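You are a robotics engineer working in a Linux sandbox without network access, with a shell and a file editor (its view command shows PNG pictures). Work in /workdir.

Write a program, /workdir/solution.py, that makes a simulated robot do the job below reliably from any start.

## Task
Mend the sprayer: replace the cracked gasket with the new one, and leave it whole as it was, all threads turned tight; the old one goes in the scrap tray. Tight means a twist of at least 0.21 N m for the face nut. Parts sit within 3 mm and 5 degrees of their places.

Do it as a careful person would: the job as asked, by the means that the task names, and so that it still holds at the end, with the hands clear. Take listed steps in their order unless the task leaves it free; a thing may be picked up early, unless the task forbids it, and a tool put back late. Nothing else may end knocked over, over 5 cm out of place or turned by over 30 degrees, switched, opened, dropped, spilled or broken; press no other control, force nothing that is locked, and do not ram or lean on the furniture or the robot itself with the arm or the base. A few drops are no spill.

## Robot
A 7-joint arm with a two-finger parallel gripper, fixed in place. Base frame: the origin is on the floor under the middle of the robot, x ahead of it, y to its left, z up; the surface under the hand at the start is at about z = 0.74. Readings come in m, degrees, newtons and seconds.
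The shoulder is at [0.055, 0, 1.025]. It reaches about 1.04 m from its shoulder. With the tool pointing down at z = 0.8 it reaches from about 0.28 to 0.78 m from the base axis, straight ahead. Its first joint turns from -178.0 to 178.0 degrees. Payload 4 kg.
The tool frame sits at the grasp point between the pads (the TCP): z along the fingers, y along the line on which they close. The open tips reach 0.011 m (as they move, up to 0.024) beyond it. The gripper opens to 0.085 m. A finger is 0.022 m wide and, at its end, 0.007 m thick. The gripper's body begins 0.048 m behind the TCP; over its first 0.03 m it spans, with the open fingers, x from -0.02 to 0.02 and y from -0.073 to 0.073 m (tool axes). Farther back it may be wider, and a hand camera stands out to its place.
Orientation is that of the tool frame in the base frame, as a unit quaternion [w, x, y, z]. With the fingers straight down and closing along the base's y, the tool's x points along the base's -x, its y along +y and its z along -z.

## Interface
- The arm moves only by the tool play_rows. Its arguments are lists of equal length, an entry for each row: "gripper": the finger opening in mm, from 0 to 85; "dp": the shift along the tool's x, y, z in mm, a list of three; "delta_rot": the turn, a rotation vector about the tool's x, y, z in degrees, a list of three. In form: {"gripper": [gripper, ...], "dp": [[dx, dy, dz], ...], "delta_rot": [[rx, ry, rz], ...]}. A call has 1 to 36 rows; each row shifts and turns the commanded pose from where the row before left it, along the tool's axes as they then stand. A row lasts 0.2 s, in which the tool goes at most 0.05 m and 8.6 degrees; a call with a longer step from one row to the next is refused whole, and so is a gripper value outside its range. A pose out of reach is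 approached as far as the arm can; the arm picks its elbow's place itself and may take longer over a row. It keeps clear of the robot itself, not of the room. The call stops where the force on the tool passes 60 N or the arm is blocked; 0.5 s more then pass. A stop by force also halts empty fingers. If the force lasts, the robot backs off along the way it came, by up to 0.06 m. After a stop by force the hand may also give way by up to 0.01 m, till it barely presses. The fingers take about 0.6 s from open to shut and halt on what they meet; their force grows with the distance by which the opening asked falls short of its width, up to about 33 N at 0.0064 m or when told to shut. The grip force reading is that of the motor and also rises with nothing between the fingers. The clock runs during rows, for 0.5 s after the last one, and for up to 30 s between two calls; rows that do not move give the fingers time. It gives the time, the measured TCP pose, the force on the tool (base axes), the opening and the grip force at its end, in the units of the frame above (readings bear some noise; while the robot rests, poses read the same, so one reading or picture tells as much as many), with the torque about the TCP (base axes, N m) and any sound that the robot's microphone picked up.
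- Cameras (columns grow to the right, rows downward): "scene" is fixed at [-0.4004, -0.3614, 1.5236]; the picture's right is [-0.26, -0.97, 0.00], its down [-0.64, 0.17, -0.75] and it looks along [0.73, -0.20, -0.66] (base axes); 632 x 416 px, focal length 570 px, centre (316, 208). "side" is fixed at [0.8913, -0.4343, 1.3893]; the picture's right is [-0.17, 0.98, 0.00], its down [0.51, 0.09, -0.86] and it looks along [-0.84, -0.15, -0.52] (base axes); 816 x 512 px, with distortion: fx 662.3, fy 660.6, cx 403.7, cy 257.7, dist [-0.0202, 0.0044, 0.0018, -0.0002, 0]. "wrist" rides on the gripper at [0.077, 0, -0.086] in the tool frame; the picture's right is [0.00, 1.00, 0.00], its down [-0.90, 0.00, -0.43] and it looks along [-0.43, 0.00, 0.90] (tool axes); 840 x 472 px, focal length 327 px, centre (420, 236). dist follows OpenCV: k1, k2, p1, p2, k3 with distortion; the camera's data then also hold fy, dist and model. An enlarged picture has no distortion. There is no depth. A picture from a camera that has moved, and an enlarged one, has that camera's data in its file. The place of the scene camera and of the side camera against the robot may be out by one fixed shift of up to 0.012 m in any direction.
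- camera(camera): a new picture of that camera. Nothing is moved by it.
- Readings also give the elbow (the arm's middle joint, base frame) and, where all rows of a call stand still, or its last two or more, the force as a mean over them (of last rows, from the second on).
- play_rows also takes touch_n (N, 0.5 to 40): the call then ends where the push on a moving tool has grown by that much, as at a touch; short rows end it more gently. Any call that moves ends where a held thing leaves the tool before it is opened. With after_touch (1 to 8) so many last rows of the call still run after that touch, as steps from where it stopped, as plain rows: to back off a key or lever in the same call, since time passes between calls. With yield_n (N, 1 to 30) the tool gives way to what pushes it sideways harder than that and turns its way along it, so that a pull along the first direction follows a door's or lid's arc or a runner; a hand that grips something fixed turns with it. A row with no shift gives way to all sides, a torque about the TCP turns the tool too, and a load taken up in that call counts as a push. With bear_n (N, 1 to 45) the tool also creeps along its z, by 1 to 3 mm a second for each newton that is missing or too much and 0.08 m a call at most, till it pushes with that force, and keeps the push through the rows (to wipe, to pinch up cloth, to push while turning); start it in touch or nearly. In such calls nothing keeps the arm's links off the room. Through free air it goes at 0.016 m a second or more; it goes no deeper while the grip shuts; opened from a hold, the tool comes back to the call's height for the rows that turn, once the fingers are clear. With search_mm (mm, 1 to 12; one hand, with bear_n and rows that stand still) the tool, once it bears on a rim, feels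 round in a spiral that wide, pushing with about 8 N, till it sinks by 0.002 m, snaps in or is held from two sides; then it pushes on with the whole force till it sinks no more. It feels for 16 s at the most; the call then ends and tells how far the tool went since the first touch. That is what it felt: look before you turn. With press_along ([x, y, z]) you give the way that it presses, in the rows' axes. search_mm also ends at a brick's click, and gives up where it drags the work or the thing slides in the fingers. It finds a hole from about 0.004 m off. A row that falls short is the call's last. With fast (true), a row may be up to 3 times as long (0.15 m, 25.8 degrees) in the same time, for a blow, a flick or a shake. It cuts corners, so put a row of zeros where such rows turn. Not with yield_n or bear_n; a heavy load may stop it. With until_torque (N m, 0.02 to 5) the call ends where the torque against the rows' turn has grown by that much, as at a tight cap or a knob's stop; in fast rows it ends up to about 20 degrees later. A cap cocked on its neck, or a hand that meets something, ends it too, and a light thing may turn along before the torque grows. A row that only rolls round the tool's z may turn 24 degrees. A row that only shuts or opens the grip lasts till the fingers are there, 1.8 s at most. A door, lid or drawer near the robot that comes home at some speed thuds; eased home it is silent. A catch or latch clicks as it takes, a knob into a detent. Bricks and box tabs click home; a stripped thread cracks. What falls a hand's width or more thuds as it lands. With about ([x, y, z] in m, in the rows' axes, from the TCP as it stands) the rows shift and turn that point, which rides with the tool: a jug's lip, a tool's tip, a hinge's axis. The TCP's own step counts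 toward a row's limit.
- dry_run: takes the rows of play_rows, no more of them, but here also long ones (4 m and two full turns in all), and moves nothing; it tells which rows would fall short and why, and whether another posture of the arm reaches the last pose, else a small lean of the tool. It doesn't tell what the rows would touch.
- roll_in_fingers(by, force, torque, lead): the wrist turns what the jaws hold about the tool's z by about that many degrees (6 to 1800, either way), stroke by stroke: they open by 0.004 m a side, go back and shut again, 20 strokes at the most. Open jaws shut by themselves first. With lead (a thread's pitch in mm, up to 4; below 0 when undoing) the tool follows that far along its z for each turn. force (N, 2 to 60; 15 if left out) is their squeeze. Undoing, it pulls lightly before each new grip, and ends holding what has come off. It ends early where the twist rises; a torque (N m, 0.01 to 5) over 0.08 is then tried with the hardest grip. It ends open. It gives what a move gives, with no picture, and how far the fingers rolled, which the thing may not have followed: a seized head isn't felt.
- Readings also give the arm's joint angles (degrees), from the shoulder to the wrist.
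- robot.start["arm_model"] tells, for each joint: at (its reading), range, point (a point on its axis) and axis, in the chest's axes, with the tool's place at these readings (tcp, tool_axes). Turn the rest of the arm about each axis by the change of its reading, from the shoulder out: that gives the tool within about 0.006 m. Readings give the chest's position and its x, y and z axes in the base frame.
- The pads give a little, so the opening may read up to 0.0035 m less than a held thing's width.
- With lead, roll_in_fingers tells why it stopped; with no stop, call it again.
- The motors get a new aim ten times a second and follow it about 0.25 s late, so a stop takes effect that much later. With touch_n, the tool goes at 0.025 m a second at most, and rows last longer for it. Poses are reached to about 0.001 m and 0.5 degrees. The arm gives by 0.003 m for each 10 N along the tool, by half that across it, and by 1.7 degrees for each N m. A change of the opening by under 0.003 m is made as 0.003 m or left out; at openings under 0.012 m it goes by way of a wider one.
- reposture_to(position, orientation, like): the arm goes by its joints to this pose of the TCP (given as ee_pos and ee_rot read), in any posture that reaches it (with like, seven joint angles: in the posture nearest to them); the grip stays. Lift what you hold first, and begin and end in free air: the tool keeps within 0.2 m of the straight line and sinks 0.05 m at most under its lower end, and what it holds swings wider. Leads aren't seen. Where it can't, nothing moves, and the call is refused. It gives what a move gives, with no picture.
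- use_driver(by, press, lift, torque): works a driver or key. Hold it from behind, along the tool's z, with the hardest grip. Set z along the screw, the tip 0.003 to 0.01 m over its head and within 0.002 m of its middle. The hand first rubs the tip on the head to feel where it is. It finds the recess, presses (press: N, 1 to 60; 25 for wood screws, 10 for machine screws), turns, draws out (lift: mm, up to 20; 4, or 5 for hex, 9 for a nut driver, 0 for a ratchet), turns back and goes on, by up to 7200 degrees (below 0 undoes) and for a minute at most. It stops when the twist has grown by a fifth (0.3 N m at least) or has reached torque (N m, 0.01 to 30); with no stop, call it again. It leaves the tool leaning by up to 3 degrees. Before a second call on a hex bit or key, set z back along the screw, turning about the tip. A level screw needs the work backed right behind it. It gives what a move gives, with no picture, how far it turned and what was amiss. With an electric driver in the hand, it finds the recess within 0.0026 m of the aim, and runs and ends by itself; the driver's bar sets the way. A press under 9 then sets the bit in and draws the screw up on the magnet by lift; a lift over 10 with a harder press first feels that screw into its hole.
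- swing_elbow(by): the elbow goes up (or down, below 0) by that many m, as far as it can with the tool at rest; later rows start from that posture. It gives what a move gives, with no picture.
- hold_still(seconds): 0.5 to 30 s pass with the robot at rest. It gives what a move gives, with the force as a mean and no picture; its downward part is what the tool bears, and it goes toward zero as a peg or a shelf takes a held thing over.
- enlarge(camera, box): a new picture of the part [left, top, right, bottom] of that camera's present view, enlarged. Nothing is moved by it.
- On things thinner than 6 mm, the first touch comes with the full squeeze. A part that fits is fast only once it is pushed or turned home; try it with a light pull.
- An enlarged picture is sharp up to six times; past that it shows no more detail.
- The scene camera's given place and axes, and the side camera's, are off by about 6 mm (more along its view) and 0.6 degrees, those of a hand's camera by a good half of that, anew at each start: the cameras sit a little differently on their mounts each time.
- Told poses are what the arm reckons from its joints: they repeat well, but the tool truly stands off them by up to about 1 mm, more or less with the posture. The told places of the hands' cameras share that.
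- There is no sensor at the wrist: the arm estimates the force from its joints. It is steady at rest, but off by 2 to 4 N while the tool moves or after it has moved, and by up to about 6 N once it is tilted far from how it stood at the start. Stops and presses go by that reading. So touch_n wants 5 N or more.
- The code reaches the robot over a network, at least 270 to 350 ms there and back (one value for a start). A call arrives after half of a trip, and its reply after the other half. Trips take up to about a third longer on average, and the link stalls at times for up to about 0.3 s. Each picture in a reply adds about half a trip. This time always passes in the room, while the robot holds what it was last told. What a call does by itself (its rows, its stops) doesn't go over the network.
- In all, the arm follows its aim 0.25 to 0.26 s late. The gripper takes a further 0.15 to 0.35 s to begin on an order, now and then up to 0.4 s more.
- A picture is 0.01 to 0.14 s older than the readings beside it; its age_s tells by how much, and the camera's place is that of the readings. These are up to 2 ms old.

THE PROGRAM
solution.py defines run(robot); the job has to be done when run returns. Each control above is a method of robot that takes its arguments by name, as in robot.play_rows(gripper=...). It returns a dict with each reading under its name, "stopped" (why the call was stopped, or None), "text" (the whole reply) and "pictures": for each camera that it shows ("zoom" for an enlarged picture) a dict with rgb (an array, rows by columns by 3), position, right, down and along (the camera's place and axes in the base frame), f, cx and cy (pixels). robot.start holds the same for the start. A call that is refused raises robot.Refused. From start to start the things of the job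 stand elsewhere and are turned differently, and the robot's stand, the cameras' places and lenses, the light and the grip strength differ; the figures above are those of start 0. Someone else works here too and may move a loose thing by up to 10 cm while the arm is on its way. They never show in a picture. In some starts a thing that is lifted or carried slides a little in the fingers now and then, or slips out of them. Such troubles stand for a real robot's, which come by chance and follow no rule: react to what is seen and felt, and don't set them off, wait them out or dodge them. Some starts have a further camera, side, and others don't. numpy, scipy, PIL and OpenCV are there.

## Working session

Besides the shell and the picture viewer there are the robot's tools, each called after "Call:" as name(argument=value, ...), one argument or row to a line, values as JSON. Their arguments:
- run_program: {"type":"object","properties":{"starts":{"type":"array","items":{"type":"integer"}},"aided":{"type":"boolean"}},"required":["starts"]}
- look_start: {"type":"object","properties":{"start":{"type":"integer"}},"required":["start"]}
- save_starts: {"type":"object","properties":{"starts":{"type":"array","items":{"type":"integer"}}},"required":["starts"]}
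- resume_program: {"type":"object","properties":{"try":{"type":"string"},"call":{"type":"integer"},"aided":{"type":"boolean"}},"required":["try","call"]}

Start 0 reads:
clock: 0.0
ee_pos: [-0.0228, -0.3757, 1.1639]
ee_rot: [0.0, 0.0, 1.0, 0.0]
ft_force: [-0.1, 0.1, 0.0]
moment: [0.02, -0.01, -0.01]
finger_gap: 0.0852
finger_force: 0.0
joint angles: [-86.2, 9.8, 20.9, 74.5, -3.5, 96.3, -73.6]
elbow: [0.059, -0.0741, 1.4388]
chest position: [-0.0001, 0.0001, 1.0249]
chest axes: [[1.0, 0.0, 0.0], [0.0, 1.0, 0.0], [0.0, 0.0, 1.0]]
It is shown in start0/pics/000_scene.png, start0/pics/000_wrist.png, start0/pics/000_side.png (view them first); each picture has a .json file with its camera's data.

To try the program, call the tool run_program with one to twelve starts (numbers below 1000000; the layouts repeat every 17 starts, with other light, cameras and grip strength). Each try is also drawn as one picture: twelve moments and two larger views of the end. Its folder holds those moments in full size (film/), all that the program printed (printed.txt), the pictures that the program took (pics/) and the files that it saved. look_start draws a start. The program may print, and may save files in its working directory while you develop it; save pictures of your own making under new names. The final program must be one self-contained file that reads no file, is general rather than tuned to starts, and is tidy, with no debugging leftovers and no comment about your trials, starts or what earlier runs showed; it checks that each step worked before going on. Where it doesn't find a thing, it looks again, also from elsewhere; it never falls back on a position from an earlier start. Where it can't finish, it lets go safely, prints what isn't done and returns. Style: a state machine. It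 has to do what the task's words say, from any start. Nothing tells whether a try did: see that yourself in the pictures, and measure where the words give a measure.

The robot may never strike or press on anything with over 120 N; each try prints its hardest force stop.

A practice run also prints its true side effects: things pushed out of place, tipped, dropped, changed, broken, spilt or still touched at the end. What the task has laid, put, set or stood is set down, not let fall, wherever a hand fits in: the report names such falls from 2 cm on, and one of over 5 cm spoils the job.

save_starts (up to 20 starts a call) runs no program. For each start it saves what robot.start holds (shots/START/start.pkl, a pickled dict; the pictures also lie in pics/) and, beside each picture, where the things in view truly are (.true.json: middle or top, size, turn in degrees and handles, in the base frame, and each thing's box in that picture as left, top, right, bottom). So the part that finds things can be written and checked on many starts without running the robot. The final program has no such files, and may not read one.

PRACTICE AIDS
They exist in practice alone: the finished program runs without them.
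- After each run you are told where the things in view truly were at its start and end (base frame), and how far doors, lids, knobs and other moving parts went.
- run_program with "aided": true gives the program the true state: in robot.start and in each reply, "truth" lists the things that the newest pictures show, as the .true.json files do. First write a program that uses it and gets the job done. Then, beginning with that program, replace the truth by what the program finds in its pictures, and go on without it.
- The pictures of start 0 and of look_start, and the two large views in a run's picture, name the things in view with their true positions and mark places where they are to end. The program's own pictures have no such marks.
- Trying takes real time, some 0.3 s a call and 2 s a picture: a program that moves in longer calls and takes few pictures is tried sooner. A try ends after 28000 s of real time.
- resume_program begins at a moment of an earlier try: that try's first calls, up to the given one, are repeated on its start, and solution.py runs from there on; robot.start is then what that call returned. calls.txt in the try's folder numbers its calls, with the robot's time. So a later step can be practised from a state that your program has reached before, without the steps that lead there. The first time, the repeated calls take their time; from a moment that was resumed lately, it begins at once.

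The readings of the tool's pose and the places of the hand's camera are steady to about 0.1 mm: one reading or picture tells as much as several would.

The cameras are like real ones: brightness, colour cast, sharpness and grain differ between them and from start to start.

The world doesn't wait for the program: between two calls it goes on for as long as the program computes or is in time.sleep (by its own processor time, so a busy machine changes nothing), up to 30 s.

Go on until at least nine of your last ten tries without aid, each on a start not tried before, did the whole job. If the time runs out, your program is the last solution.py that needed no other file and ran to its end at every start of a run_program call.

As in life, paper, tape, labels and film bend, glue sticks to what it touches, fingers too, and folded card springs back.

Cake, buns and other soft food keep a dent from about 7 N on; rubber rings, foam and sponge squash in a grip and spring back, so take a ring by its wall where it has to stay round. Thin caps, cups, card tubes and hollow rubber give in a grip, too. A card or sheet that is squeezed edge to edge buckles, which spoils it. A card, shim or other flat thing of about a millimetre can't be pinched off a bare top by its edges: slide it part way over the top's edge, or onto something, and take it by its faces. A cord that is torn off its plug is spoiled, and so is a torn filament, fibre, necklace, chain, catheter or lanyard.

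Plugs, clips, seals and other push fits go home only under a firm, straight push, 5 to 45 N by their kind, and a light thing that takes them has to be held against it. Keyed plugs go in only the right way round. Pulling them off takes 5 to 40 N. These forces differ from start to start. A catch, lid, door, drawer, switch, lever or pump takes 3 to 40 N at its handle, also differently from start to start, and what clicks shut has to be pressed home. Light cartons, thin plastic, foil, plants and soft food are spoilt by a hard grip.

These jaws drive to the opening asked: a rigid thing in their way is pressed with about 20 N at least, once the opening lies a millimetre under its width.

```bash
cd /workdir && ls -laR . | head -50 && cat start0/pics/*.json && nproc && free -g && python3 -c "import cv2,scipy,numpy,sys;print(cv2.__version__,scipy.__version__,numpy.__version__,sys.version)"
```

```text
.:
total 16
drwxr-xr-x  4 agent agent 4096 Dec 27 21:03 .
drwxr-xr-x 22 root  root  4096 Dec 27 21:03 ..
drwxr-xr-x  2 agent agent 4096 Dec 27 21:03 pics
drwxr-xr-x  3 agent agent 4096 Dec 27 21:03 start0

./pics:
total 8
drwxr-xr-x 2 agent agent 4096 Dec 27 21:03 .
drwxr-xr-x 4 agent agent 4096 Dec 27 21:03 ..

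./start0:
total 12
drwxr-xr-x 3 agent agent 4096 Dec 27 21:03 .
drwxr-xr-x 4 agent agent 4096 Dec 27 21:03 ..
drwxr-xr-x 2 agent agent 4096 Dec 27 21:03 pics

./start0/pics:
total 1436
drwxr-xr-x 2 agent agent   4096 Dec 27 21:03 .
drwxr-xr-x 3 agent agent   4096 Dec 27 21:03 ..
-rw-r--r-- 1 agent agent    200 Jan  1  1970 000_scene.json
-rw-r--r-- 1 agent agent 369229 Jan  1  1970 000_scene.png
-rw-r--r-- 1 agent agent    275 Jan  1  1970 000_side.json
-rw-r--r-- 1 agent agent 617541 Jan  1  1970 000_side.png
-rw-r--r-- 1 agent agent    199 Jan  1  1970 000_wrist.json
-rw-r--r-- 1 agent agent 456467 Jan  1  1970 000_wrist.png
{"position": [-0.4004, -0.3614, 1.5236], "right": [-0.2606, -0.9655, 0.0], "down": [-0.6361, 0.1717, -0.7523], "along": [0.7263, -0.196, -0.6589], "f": 569.6, "cx": 316.0, "cy": 208.0, "age_s": 0.051}{"position": [0.8913, -0.4343, 1.3893], "right": [-0.1728, 0.985, 0.0], "down": [0.5082, 0.0892, -0.8566], "along": [-0.8437, -0.148, -0.516], "f": 662.3, "cx": 403.7, "cy": 257.7, "fy": 660.6, "dist": [-0.0202, 0.0044, 0.0018, -0.0002, 0], "model": "radial", "age_s": 0.037}{"position": [-0.0993, -0.3756, 1.2494], "right": [-0.0013, 1.0, -0.0015], "down": [0.9022, 0.0019, 0.4314], "along": [0.4314, -0.0008, -0.9022], "f": 326.9, "cx": 420.0, "cy": 236.0, "age_s": 0.034}2
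               total        used        free      shared  buff/cache   available
Mem:               3           0           3           0           0           3
Swap:              0           0           0
4.12.0 1.16.1 2.3.5 3.13.15 (main, Aug  5 2026, 12:25:43) [GCC 15.3.0]
```

View /workdir/start0/pics/000_scene.png

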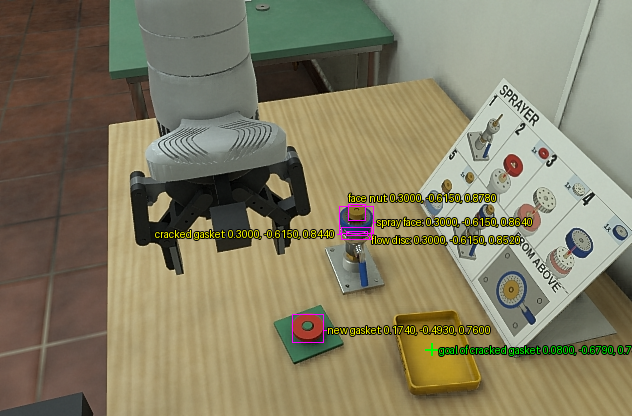

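View /workdir/start0/pics/000_wrist.png

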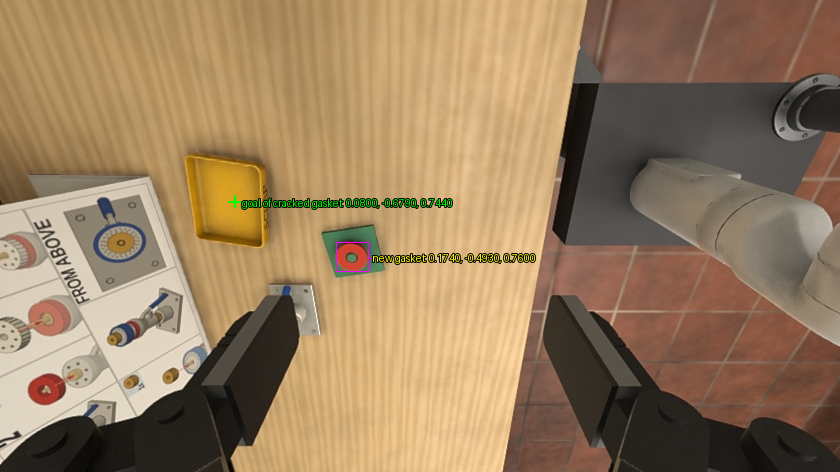

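View /workdir/start0/pics/000_side.png

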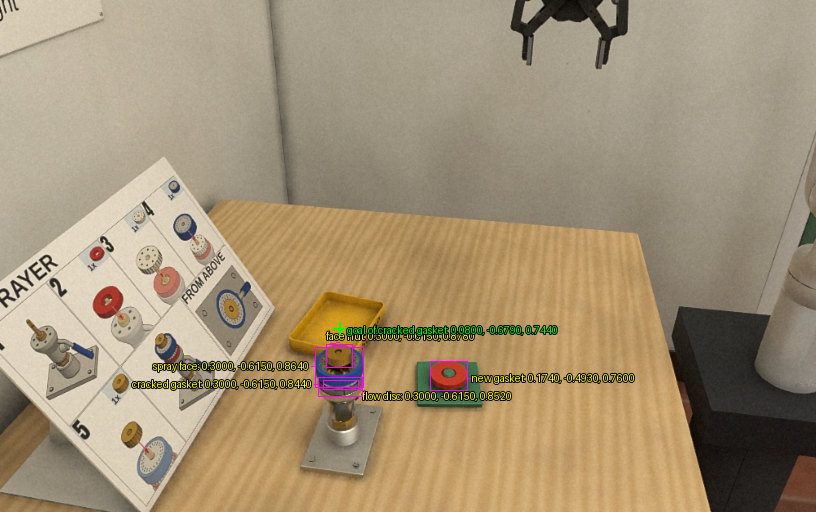

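Call:
save_starts(
  starts=[0,1,2,3,4,5,6,7,8,9,10,11,12,13,14,15,16],
)

```text
shots/0: start.pkl, pics/000_scene.true.json, pics/000_wrist.true.json, pics/000_side.true.json
shots/1: start.pkl, pics/000_scene.true.json, pics/000_wrist.true.json, pics/000_side.true.json
shots/2: start.pkl, pics/000_scene.true.json, pics/000_wrist.true.json, pics/000_side.true.json
shots/3: start.pkl, pics/000_scene.true.json, pics/000_wrist.true.json, pics/000_side.true.json
shots/4: start.pkl, pics/000_scene.true.json, pics/000_wrist.true.json, pics/000_side.true.json
shots/5: start.pkl, pics/000_scene.true.json, pics/000_wrist.true.json, pics/000_side.true.json
shots/6: start.pkl, pics/000_scene.true.json, pics/000_wrist.true.json, pics/000_side.true.json
shots/7: start.pkl, pics/000_scene.true.json, pics/000_wrist.true.json, pics/000_side.true.json
shots/8: start.pkl, pics/000_scene.true.json, pics/000_wrist.true.json, pics/000_side.true.json
shots/9: start.pkl, pics/000_scene.true.json, pics/000_wrist.true.json, pics/000_side.true.json
shots/10: start.pkl, pics/000_scene.true.json, pics/000_wrist.true.json, pics/000_side.true.json
shots/11: start.pkl, pics/000_scene.true.json, pics/000_wrist.true.json, pics/000_side.true.json
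shots/12: start.pkl, pics/000_scene.true.json, pics/000_wrist.true.json, pics/000_side.true.json
shots/13: start.pkl, pics/000_scene.true.json, pics/000_wrist.true.json, pics/000_side.true.json
shots/14: start.pkl, pics/000_scene.true.json, pics/000_wrist.true.json, pics/000_side.true.json
shots/15: start.pkl, pics/000_scene.true.json, pics/000_wrist.true.json, pics/000_side.true.json
shots/16: start.pkl, pics/000_scene.true.json, pics/000_wrist.true.json, pics/000_side.true.json
```

```bash
cd /workdir && ls -R shots/0 shots/1; cat shots/0/pics/*.true.json; python3 -c "
import pickle
d=pickle.load(open('shots/0/start.pkl','rb'))
for k,v in d.items():
    if k=='pictures':
        for c,p in v.items(): print(c,{a:(b if a!='rgb' else b.shape) for a,b in p.items()})
    else: print(k,repr(v))
"
```

```text
shots/0:
pics
start.pkl

shots/0/pics:
000_scene.json
000_scene.png
000_scene.true.json
000_side.json
000_side.png
000_side.true.json
000_wrist.json
000_wrist.png
000_wrist.true.json

shots/1:
pics
start.pkl

shots/1/pics:
000_scene.json
000_scene.png
000_scene.true.json
000_side.json
000_side.png
000_side.true.json
000_wrist.json
000_wrist.png
000_wrist.true.json
{"time_s": 0.0, "things": [{"name": "new gasket", "centre": [0.174, -0.493, 0.76], "size": [0.052, 0.052, 0.008], "yaw": -171.0, "tilt": 0, "foot_top_z": [0.756, 0.764], "box": [292, 314, 323, 342]}, {"name": "flow disc", "centre": [0.3, -0.615, 0.852], "size": [0.047, 0.047, 0.009], "yaw": -180.0, "tilt": 0, "foot_top_z": [0.848, 0.857], "box": [346, 231, 367, 235]}, {"name": "spray face", "centre": [0.3, -0.615, 0.864], "size": [0.058, 0.058, 0.014], "yaw": -180.0, "tilt": 0, "foot_top_z": [0.857, 0.871], "box": [339, 206, 373, 233]}, {"name": "face nut", "centre": [0.3, -0.615, 0.878], "size": [0.03, 0.03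, 0.015], "yaw": -180.0, "tilt": 0, "foot_top_z": [0.871, 0.886], "box": [348, 204, 365, 220]}, {"name": "cracked gasket", "centre": [0.3, -0.615, 0.844], "size": [0.052, 0.052, 0.008], "yaw": -180.0, "tilt": 0, "foot_top_z": [0.84, 0.848], "box": [341, 227, 371, 239]}, {"name": "scrap", "top": [0.08, -0.679, 0.744], "size": [0.134, 0.104], "yaw": 171.0}]}{"time_s": 0.0, "things": [{"name": "new gasket", "centre": [0.174, -0.493, 0.76], "size": [0.052, 0.052, 0.008], "yaw": -171.0, "tilt": 0, "foot_top_z": [0.756, 0.764], "box": [430, 361, 467, 390]}, {"name": "flow disc", "centre": [0.3, -0.615, 0.852], "size": [0.047, 0.047, 0.009], "yaw": -180.0, "tilt": 0, "foot_top_z": [0.848, 0.857], "box": [323, 380, 358, 389]}, {"name": "spray face", "centre": [0.3, -0.615, 0.864], "size": [0.058, 0.058, 0.014], "yaw": -180.0, "tilt": 0, "foot_top_z": [0.857, 0.871], "box": [315, 347, 363, 387]}, {"name": "face nut", "centre": [0.3, -0.615, 0.878], "size": [0.03, 0.03, 0.015], "yaw": -180.0, "tilt": 0, "foot_top_z": [0.871, 0.886], "box": [326, 344, 352, 367]}, {"name": "cracked gasket", "centre": [0.3, -0.615, 0.844], "size": [0.052, 0.052, 0.008], "yaw": -180.0, "tilt": 0, "foot_top_z": [0.84, 0.848], "box": [318, 377, 362, 396]}, {"name": "scrap", "top": [0.08, -0.679, 0.744], "size": [0.134, 0.104], "yaw": 171.0}]}{"time_s": 0.0, "things": [{"name": "new gasket", "centre": [0.174, -0.493, 0.76], "size": [0.052, 0.052, 0.008], "yaw": -171.0, "tilt": 0, "foot_top_z": [0.756, 0.764], "box": [336, 242, 368, 271]}, {"name": "flow disc", "centre": [0.3, -0.615, 0.852], "size": [0.047, 0.047, 0.009], "yaw": -180.0, "tilt": 0, "foot_top_z": [0.848, 0.857]}, {"name": "spray face", "centre": [0.3, -0.615, 0.864], "size": [0.058, 0.058, 0.014], "yaw": -180.0, "tilt": 0, "foot_top_z": [0.857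, 0.871]}, {"name": "face nut", "centre": [0.3, -0.615, 0.878], "size": [0.03, 0.03, 0.015], "yaw": -180.0, "tilt": 0, "foot_top_z": [0.871, 0.886]}, {"name": "cracked gasket", "centre": [0.3, -0.615, 0.844], "size": [0.052, 0.052, 0.008], "yaw": -180.0, "tilt": 0, "foot_top_z": [0.84, 0.848]}, {"name": "scrap", "top": [0.08, -0.679, 0.744], "size": [0.134, 0.104], "yaw": 171.0}]}stopped None
text 'clock: 0.0\nee_pos: [-0.0228, -0.3757, 1.1639]\nee_rot: [0.0, 0.0, 1.0, 0.0]\nft_force: [-0.1, 0.1, 0.0]\nmoment: [0.02, -0.01, -0.01]\nfinger_gap: 0.0852\nfinger_force: 0.0\njoint angles: [-86.2, 9.8, 20.9, 74.5, -3.5, 96.3, -73.6]\nelbow: [0.059, -0.0741, 1.4388]\nchest position: [-0.0001, 0.0001, 1.0249]\nchest axes: [[1.0, 0.0, 0.0], [0.0, 1.0, 0.0], [0.0, 0.0, 1.0]]'
clock 0.0
ee_pos [-0.0228, -0.3757, 1.1639]
ee_rot [0.0, 0.0, 1.0, 0.0]
ft_force [-0.1, 0.1, 0.0]
moment [0.02, -0.01, -0.01]
finger_gap 0.0852
finger_force 0.0
joint angles [-86.2, 9.8, 20.9, 74.5, -3.5, 96.3, -73.6]
elbow [0.059, -0.0741, 1.4388]
chest position [-0.0001, 0.0001, 1.0249]
chest axes [[1.0, 0.0, 0.0], [0.0, 1.0, 0.0], [0.0, 0.0, 1.0]]
scene {'position': array([-0.4004, -0.3614,  1.5236]), 'right': array([-0.2606, -0.9655,  0.    ]), 'down': array([-0.6361,  0.1717, -0.7523]), 'along': array([ 0.7263, -0.196 , -0.6589]), 'f': 569.6, 'cx': 316.0, 'cy': 208.0, 'age_s': 0.051, 'rgb': (416, 632, 3)}
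wrist {'position': array([-0.0993, -0.3756,  1.2494]), 'right': array([-0.0013,  1.    , -0.0015]), 'down': array([0.9022, 0.0019, 0.4314]), 'along': array([ 4.314e-01, -8.000e-04, -9.022e-01]), 'f': 326.9, 'cx': 420.0, 'cy': 236.0, 'age_s': 0.034, 'rgb': (472, 840, 3)}
side {'position': array([ 0.8913, -0.4343,  1.3893]), 'right': array([-0.1728,  0.985 ,  0.    ]), 'down': array([ 0.5082,  0.0892, -0.8566]), 'along': array([-0.8437, -0.148 , -0.516 ]), 'f': 662.3, 'cx': 403.7, 'cy': 257.7, 'fy': 660.6, 'dist': array([-0.0202,  0.0044,  0.0018, -0.0002,  0.    ]), 'model': 'radial', 'age_s': 0.037, 'rgb': (512, 816, 3)}
arm_model {'at': [-86.21, 9.77, 20.89, 74.52, -3.51, 96.33, -73.56], 'range': [[-175.0, 175.0], [-126.0, 126.0], [-175.0, 175.0], [2.0, 145.0], [-175.0, 175.0], [-117.0, 117.0], [-175.0, 175.0]], 'point': [[0.06, 0.0, -0.1284], [0.0546, -0.0004, 0.0], [0.0506, -0.0364, 0.2073], [0.0591, -0.0739, 0.4143], [0.0065, -0.2744, 0.4369], [-0.0231, -0.3754, 0.4485], [-0.0229, -0.3755, 0.2811]], 'axis': [[0.0, 0.0, 1.0], [0.9978, 0.066, 0.0], [-0.0112, 0.1694, -0.9855], [0.9554, -0.289, -0.0605], [0.2814, 0.9532, -0.1103], [0.9591, -0.2831, 0.0003], [-0.0003, 0.0001, 1.0]], 'slides': [False, False, False, False, False, False, False], 'tcp': [-0.0229, -0.3755, 0.139], 'tool_axes': [[-1.0, 0.0001, -0.0003], [0.0001, 1.0, -0.0001], [0.0003, -0.0001, -1.0]]}
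```

```bash
cd /workdir && python3 -c "
import pickle,json,glob
import numpy as np, cv2
for s in range(17):
    d=pickle.load(open(f'shots/{s}/start.pkl','rb'))
    print(s,d['ee_pos'],d['ee_rot'],d['joint angles'],d['chest position'],list(d['pictures']), [ (p['rgb'].shape,p['f']) for p in d['pictures'].values()])
    seen={}
    for f in glob.glob(f'shots/{s}/pics/*.true.json'):
        for t in json.load(open(f))['things']:
            seen[t['name']]=t
    for n,t in seen.items():
        print('    ',n,t.get('centre',t.get('top')),t['size'],t['yaw'],t.get('foot_top_z'))
for cam in ['scene','wrist','side']:
  for part in range(2):
    ims=[]
    for s in range(part*9,min(17,part*9+9)):
        d=pickle.load(open(f'shots/{s}/start.pkl','rb'))
        im=cv2.resize(d['pictures'][cam]['rgb'][...,::-1].copy(),(640,400),interpolation=cv2.INTER_AREA)
        cv2.putText(im,str(s),(5,30),0,1,(0,0,255),2)
        ims.append(im)
    while len(ims)<9: ims.append(np.zeros_like(ims[0]))
    cv2.imwrite(f'/tmp/m_{cam}{part}.png',np.vstack([np.hstack(ims[i*3:i*3+3]) for i in range(3)]))
"
```

```text
0 [-0.0228, -0.3757, 1.1639] [0.0, 0.0, 1.0, 0.0] [-86.2, 9.8, 20.9, 74.5, -3.5, 96.3, -73.6] [-0.0001, 0.0001, 1.0249] ['scene', 'wrist', 'side'] [((416, 632, 3), 569.6), ((472, 840, 3), 326.9), ((512, 816, 3), 662.3)]
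     new gasket [0.174, -0.493, 0.76] [0.052, 0.052, 0.008] -171.0 [0.756, 0.764]
     flow disc [0.3, -0.615, 0.852] [0.047, 0.047, 0.009] -180.0 [0.848, 0.857]
     spray face [0.3, -0.615, 0.864] [0.058, 0.058, 0.014] -180.0 [0.857, 0.871]
     face nut [0.3, -0.615, 0.878] [0.03, 0.03, 0.015] -180.0 [0.871, 0.886]
     cracked gasket [0.3, -0.615, 0.844] [0.052, 0.052, 0.008] -180.0 [0.84, 0.848]
     scrap [0.08, -0.679, 0.744] [0.134, 0.104] 171.0 None
1 [0.186, -0.3271, 1.1651] [0.001, 0.0, 1.0, 0.0] [-51.0, 4.8, 20.5, 79.9, -1.7, 95.6, -108.7] [0.0001, -0.0001, 1.0249] ['scene', 'wrist', 'side'] [((416, 632, 3), 571.5), ((472, 840, 3), 326.9), ((512, 816, 3), 675.7)]
     new gasket [0.096, -0.495, 0.76] [0.052, 0.052, 0.008] 157.0 [0.756, 0.764]
     spray face [0.3, -0.615, 0.864] [0.058, 0.058, 0.014] -180.0 [0.857, 0.871]
     face nut [0.3, -0.615, 0.878] [0.03, 0.03, 0.015] -180.0 [0.871, 0.886]
     cracked gasket [0.3, -0.615, 0.844] [0.052, 0.052, 0.008] -180.0 [0.84, 0.848]
     scrap [0.058, -0.707, 0.744] [0.134, 0.104] -163.0 None
2 [-0.1897, -0.3254, 1.0953] [0.001, -0.001, 1.0, 0.0] [-127.6, 13.4, 0.1, 82.0, -0.1, 84.7, -52.1] [0.0001, 0.0, 1.0249] ['scene', 'wrist', 'side'] [((416, 632, 3), 571.5), ((472, 840, 3), 326.9), ((512, 816, 3), 675.7)]
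     new gasket [0.043, -0.556, 0.76] [0.052, 0.052, 0.008] 168.0 [0.756, 0.764]
     flow disc [0.25, -0.615, 0.852] [0.047, 0.047, 0.009] -180.0 [0.848, 0.857]
     spray face [0.25, -0.615, 0.864] [0.058, 0.058, 0.014] -180.0 [0.857, 0.871]
     face nut [0.25, -0.615, 0.878] [0.03, 0.03, 0.015] -180.0 [0.871, 0.886]
     cracked gasket [0.25, -0.615, 0.844] [0.052, 0.052, 0.008] -180.0 [0.84, 0.848]
     scrap [0.015, -0.722, 0.744] [0.134, 0.104] 175.0 None
3 [0.3761, -0.2645, 1.1662] [0.0, 0.0, 1.0, 0.0] [-29.3, 13.7, 15.2, 68.9, -3.6, 97.8, -136.5] [0.0001, 0.0003, 1.0248] ['scene', 'wrist', 'side'] [((416, 632, 3), 571.5), ((472, 840, 3), 326.9), ((512, 816, 3), 675.7)]
     new gasket [0.267, -0.503, 0.76] [0.052, 0.052, 0.008] -176.0 [0.756, 0.764]
     flow disc [0.35, -0.615, 0.852] [0.047, 0.047, 0.009] -180.0 [0.848, 0.857]
     spray face [0.35, -0.615, 0.864] [0.058, 0.058, 0.014] -180.0 [0.857, 0.871]
     face nut [0.35, -0.615, 0.878] [0.03, 0.03, 0.015] -180.0 [0.871, 0.886]
     cracked gasket [0.35, -0.615, 0.844] [0.052, 0.052, 0.008] -180.0 [0.84, 0.848]
     scrap [0.179, -0.649, 0.744] [0.134, 0.104] 163.0 None
4 [-0.0067, -0.3758, 1.1648] [0.0, 0.0, 1.0, 0.0] [-83.7, 9.4, 20.9, 74.8, -3.4, 96.4, -76.1] [-0.0, 0.0, 1.0249] ['scene', 'wrist', 'side'] [((416, 632, 3), 571.5), ((472, 840, 3), 326.9), ((512, 816, 3), 675.7)]
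     new gasket [0.186, -0.565, 0.76] [0.052, 0.052, 0.008] 160.0 [0.756, 0.764]
     flow disc [0.35, -0.615, 0.852] [0.047, 0.047, 0.009] -180.0 [0.848, 0.857]
     spray face [0.35, -0.615, 0.864] [0.058, 0.058, 0.014] -180.0 [0.857, 0.871]
     face nut [0.35, -0.615, 0.878] [0.03, 0.03, 0.015] -180.0 [0.871, 0.886]
     cracked gasket [0.35, -0.615, 0.844] [0.052, 0.052, 0.008] -180.0 [0.84, 0.848]
     scrap [0.081, -0.702, 0.744] [0.134, 0.104] -178.0 None
5 [0.1306, -0.4022, 1.0964] [0.0, 0.0, 1.0, 0.001] [-79.8, 13.1, 0.6, 82.1, -0.2, 84.8, -99.6] [-0.0, -0.0, 1.0247] ['scene', 'wrist', 'side'] [((416, 632, 3), 571.5), ((472, 840, 3), 326.9), ((512, 816, 3), 675.7)]
     new gasket [0.323, -0.481, 0.76] [0.052, 0.052, 0.008] -115.0 [0.756, 0.764]
     flow disc [0.505, -0.506, 0.852] [0.047, 0.047, 0.009] -135.0 [0.848, 0.857]
     spray face [0.505, -0.506, 0.864] [0.058, 0.058, 0.014] -135.0 [0.857, 0.871]
     face nut [0.505, -0.506, 0.878] [0.03, 0.03, 0.015] -135.0 [0.871, 0.886]
     cracked gasket [0.505, -0.506, 0.844] [0.052, 0.052, 0.008] -135.0 [0.84, 0.848]
     scrap [0.366, -0.69, 0.744] [0.134, 0.104] -109.0 None
     gasket peg [0.323, -0.481, 0.753] [0.09, 0.09, 0.026] -115.0 [0.74, 0.766]
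6 [0.2063, -0.3148, 1.1611] [0.0, 0.0, 1.0, -0.001] [-65.0, 4.6, 0.3, 80.6, 0.0, 94.7, -114.6] [0.0, -0.0001, 1.0249] ['scene', 'wrist', 'side'] [((416, 632, 3), 560.9), ((472, 840, 3), 326.9), ((512, 816, 3), 675.7)]
     new gasket [0.032, -0.564, 0.76] [0.052, 0.052, 0.008] -163.0 [0.756, 0.764]
     flow disc [0.3, -0.615, 0.852] [0.047, 0.047, 0.009] -180.0 [0.848, 0.857]
     spray face [0.3, -0.615, 0.864] [0.058, 0.058, 0.014] -180.0 [0.857, 0.871]
     face nut [0.3, -0.615, 0.878] [0.03, 0.03, 0.015] -180.0 [0.871, 0.886]
     cracked gasket [0.3, -0.615, 0.844] [0.052, 0.052, 0.008] -180.0 [0.84, 0.848]
     scrap [0.07, -0.695, 0.744] [0.134, 0.104] 180.0 None
7 [-0.1728, -0.3336, 1.0803] [0.0, 0.002, 1.0, -0.001] [-125.0, 13.1, 0.2, 85.1, -0.1, 81.8, -55.0] [0.0002, -0.0, 1.0245] ['scene', 'wrist', 'side'] [((416, 632, 3), 571.5), ((472, 840, 3), 326.9), ((512, 816, 3), 675.7)]
     new gasket [0.13, -0.492, 0.76] [0.052, 0.052, 0.008] 176.0 [0.756, 0.764]
     flow disc [0.2, -0.615, 0.852] [0.047, 0.047, 0.009] -180.0 [0.848, 0.857]
     spray face [0.2, -0.615, 0.864] [0.058, 0.058, 0.014] -180.0 [0.857, 0.871]
     face nut [0.2, -0.615, 0.878] [0.03, 0.03, 0.015] -180.0 [0.871, 0.886]
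     cracked gasket [0.2, -0.615, 0.844] [0.052, 0.052, 0.008] -180.0 [0.84, 0.848]
     scrap [-0.019, -0.642, 0.744] [0.134, 0.104] -173.0 None
8 [0.1888, -0.3255, 1.1008] [0.0, 0.0, 1.0, 0.0] [-67.9, 5.1, 0.8, 91.0, -0.1, 83.9, -111.2] [0.0002, -0.0001, 1.0249] ['scene', 'wrist', 'side'] [((416, 632, 3), 571.5), ((472, 840, 3), 326.9), ((512, 816, 3), 675.7)]
     new gasket [0.121, -0.527, 0.76] [0.052, 0.052, 0.008] -165.0 [0.756, 0.764]
     flow disc [0.3, -0.615, 0.852] [0.047, 0.047, 0.009] -180.0 [0.848, 0.857]
     spray face [0.3, -0.615, 0.864] [0.058, 0.058, 0.014] -180.0 [0.857, 0.871]
     face nut [0.3, -0.615, 0.878] [0.03, 0.03, 0.015] -180.0 [0.871, 0.886]
     cracked gasket [0.3, -0.615, 0.844] [0.052, 0.052, 0.008] -180.0 [0.84, 0.848]
     scrap [0.034, -0.69, 0.744] [0.134, 0.104] 164.0 None
     gasket peg [0.121, -0.527, 0.753] [0.09, 0.09, 0.026] -165.0 [0.74, 0.766]
9 [0.2541, -0.277, 1.1385] [0.0, 0.001, 1.0, 0.0] [-53.3, 3.2, 2.1, 86.2, -0.2, 90.6, -124.7] [0.0001, -0.0001, 1.025] ['scene', 'wrist', 'side'] [((416, 632, 3), 518.2), ((472, 840, 3), 326.9), ((512, 816, 3), 675.7)]
     new gasket [-0.005, -0.545, 0.76] [0.052, 0.052, 0.008] 180.0 [0.756, 0.764]
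     flow disc [0.2, -0.615, 0.852] [0.047, 0.047, 0.009] -180.0 [0.848, 0.857]
     spray face [0.2, -0.615, 0.864] [0.058, 0.058, 0.014] -180.0 [0.857, 0.871]
     face nut [0.2, -0.615, 0.878] [0.03, 0.03, 0.015] -180.0 [0.871, 0.886]
     cracked gasket [0.2, -0.615, 0.844] [0.052, 0.052, 0.008] -180.0 [0.84, 0.848]
     scrap [0.01, -0.704, 0.744] [0.134, 0.104] -164.0 None
10 [-0.1395, -0.349, 1.0801] [0.001, -0.001, 1.0, 0.001] [-119.3, 12.6, 0.9, 85.8, -0.2, 81.8, -59.8] [-0.0, 0.0, 1.0248] ['scene', 'wrist', 'side'] [((416, 632, 3), 571.5), ((472, 840, 3), 326.9), ((512, 816, 3), 644.8)]
     new gasket [0.149, -0.503, 0.76] [0.052, 0.052, 0.008] 141.0 [0.756, 0.764]
     flow disc [0.3, -0.615, 0.852] [0.047, 0.047, 0.009] -180.0 [0.848, 0.857]
     spray face [0.3, -0.615, 0.864] [0.058, 0.058, 0.014] -180.0 [0.857, 0.871]
     face nut [0.3, -0.615, 0.878] [0.03, 0.03, 0.015] -180.0 [0.871, 0.886]
     cracked gasket [0.3, -0.615, 0.844] [0.052, 0.052, 0.008] -180.0 [0.84, 0.848]
     scrap [0.025, -0.691, 0.744] [0.134, 0.104] -152.0 None
11 [0.4524, -0.0849, 1.0837] [0.001, 0.001, 1.0, 0.0] [13.9, 13.1, 34.0, 86.4, -7.3, 82.6, -159.7] [0.0001, -0.0001, 1.025] ['scene', 'wrist', 'side'] [((416, 632, 3), 518.5), ((472, 840, 3), 326.9), ((512, 816, 3), 675.7)]
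     new gasket [0.355, -0.547, 0.76] [0.052, 0.052, 0.008] -103.0 [0.756, 0.764]
     flow disc [0.576, -0.435, 0.852] [0.047, 0.047, 0.009] -135.0 [0.848, 0.857]
     spray face [0.576, -0.435, 0.864] [0.058, 0.058, 0.014] -135.0 [0.857, 0.871]
     face nut [0.576, -0.435, 0.878] [0.03, 0.03, 0.015] -135.0 [0.871, 0.886]
     cracked gasket [0.576, -0.435, 0.844] [0.052, 0.052, 0.008] -135.0 [0.84, 0.848]
     scrap [0.453, -0.669, 0.744] [0.134, 0.104] -132.0 None
12 [-0.0443, -0.3737, 1.0887] [0.0, 0.001, 1.0, 0.0] [-104.5, 10.4, 1.5, 87.1, -0.3, 82.6, -74.0] [0.0, -0.0001, 1.0247] ['scene', 'wrist', 'side'] [((416, 632, 3), 571.5), ((472, 840, 3), 326.9), ((512, 816, 3), 599.7)]
     new gasket [0.049, -0.536, 0.76] [0.052, 0.052, 0.008] 152.0 [0.756, 0.764]
     flow disc [0.3, -0.615, 0.852] [0.047, 0.047, 0.009] -180.0 [0.848, 0.857]
     spray face [0.3, -0.615, 0.864] [0.058, 0.058, 0.014] -180.0 [0.857, 0.871]
     face nut [0.3, -0.615, 0.878] [0.03, 0.03, 0.015] -180.0 [0.871, 0.886]
     cracked gasket [0.3, -0.615, 0.844] [0.052, 0.052, 0.008] -180.0 [0.84, 0.848]
     scrap [0.039, -0.733, 0.744] [0.134, 0.104] 146.0 None
     gasket peg [0.049, -0.536, 0.753] [0.09, 0.09, 0.026] 152.0 [0.74, 0.766]
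13 [0.4591, 0.0221, 1.1053] [0.0, -0.001, 1.0, 0.0] [-41.0, 23.1, -66.6, 80.7, 21.1, 89.7, 156.0] [0.0001, 0.0001, 1.0248] ['scene', 'wrist', 'side'] [((416, 632, 3), 571.5), ((472, 840, 3), 326.9), ((512, 816, 3), 668.8)]
     new gasket [0.76, -0.1, 0.76] [0.052, 0.052, 0.008] -100.0 [0.756, 0.764]
     flow disc [0.715, 0.2, 0.852] [0.047, 0.047, 0.009] -90.0 [0.848, 0.857]
     spray face [0.715, 0.2, 0.864] [0.058, 0.058, 0.014] -90.0 [0.857, 0.871]
     face nut [0.715, 0.2, 0.878] [0.03, 0.03, 0.015] -90.0 [0.871, 0.886]
     cracked gasket [0.715, 0.2, 0.844] [0.052, 0.052, 0.008] -90.0 [0.84, 0.848]
     scrap [0.759, 0.052, 0.744] [0.134, 0.104] -95.0 None
14 [-0.1815, -0.3296, 1.1226] [0.0, 0.0, 1.0, 0.0] [-113.4, 12.8, 17.3, 78.1, -3.8, 89.5, -49.7] [-0.0, 0.0001, 1.0249] ['scene', 'wrist', 'side'] [((416, 632, 3), 571.5), ((472, 840, 3), 326.9), ((512, 816, 3), 675.7)]
     new gasket [0.022, -0.484, 0.76] [0.052, 0.052, 0.008] 165.0 [0.756, 0.764]
     flow disc [0.2, -0.615, 0.852] [0.047, 0.047, 0.009] -180.0 [0.848, 0.857]
     spray face [0.2, -0.615, 0.864] [0.058, 0.058, 0.014] -180.0 [0.857, 0.871]
     face nut [0.2, -0.615, 0.878] [0.03, 0.03, 0.015] -180.0 [0.871, 0.886]
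     cracked gasket [0.2, -0.615, 0.844] [0.052, 0.052, 0.008] -180.0 [0.84, 0.848]
     scrap [0.049, -0.699, 0.744] [0.134, 0.104] -154.0 None
15 [0.2729, -0.2589, 1.1437] [0.0, 0.0, 1.0, 0.0] [-49.5, 2.8, 1.4, 85.7, -0.1, 91.5, -129.1] [-0.0001, -0.0001, 1.0247] ['scene', 'wrist', 'side'] [((416, 632, 3), 571.5), ((472, 840, 3), 326.9), ((512, 816, 3), 675.7)]
     new gasket [0.036, -0.489, 0.76] [0.052, 0.052, 0.008] 175.0 [0.756, 0.764]
     flow disc [0.2, -0.615, 0.852] [0.047, 0.047, 0.009] -180.0 [0.848, 0.857]
     spray face [0.2, -0.615, 0.864] [0.058, 0.058, 0.014] -180.0 [0.857, 0.871]
     face nut [0.2, -0.615, 0.878] [0.03, 0.03, 0.015] -180.0 [0.871, 0.886]
     cracked gasket [0.2, -0.615, 0.844] [0.052, 0.052, 0.008] -180.0 [0.84, 0.848]
     scrap [0.043, -0.611, 0.744] [0.134, 0.104] -179.0 None
16 [0.4565, -0.2956, 1.0714] [0.001, -0.001, 1.0, -0.001] [-22.3, 26.0, 24.7, 69.7, -10.7, 86.3, -134.5] [0.0001, 0.0, 1.0247] ['scene', 'wrist', 'side'] [((416, 632, 3), 571.5), ((472, 840, 3), 326.9), ((512, 816, 3), 675.7)]
     new gasket [0.19, -0.532, 0.76] [0.052, 0.052, 0.008] -157.0 [0.756, 0.764]
     flow disc [0.3, -0.615, 0.852] [0.047, 0.047, 0.009] -180.0 [0.848, 0.857]
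     spray face [0.3, -0.615, 0.864] [0.058, 0.058, 0.014] -180.0 [0.857, 0.871]
     face nut [0.3, -0.615, 0.878] [0.03, 0.03, 0.015] -180.0 [0.871, 0.886]
     cracked gasket [0.3, -0.615, 0.844] [0.052, 0.052, 0.008] -180.0 [0.84, 0.848]
     scrap [0.047, -0.713, 0.744] [0.134, 0.104] -160.0 None
```

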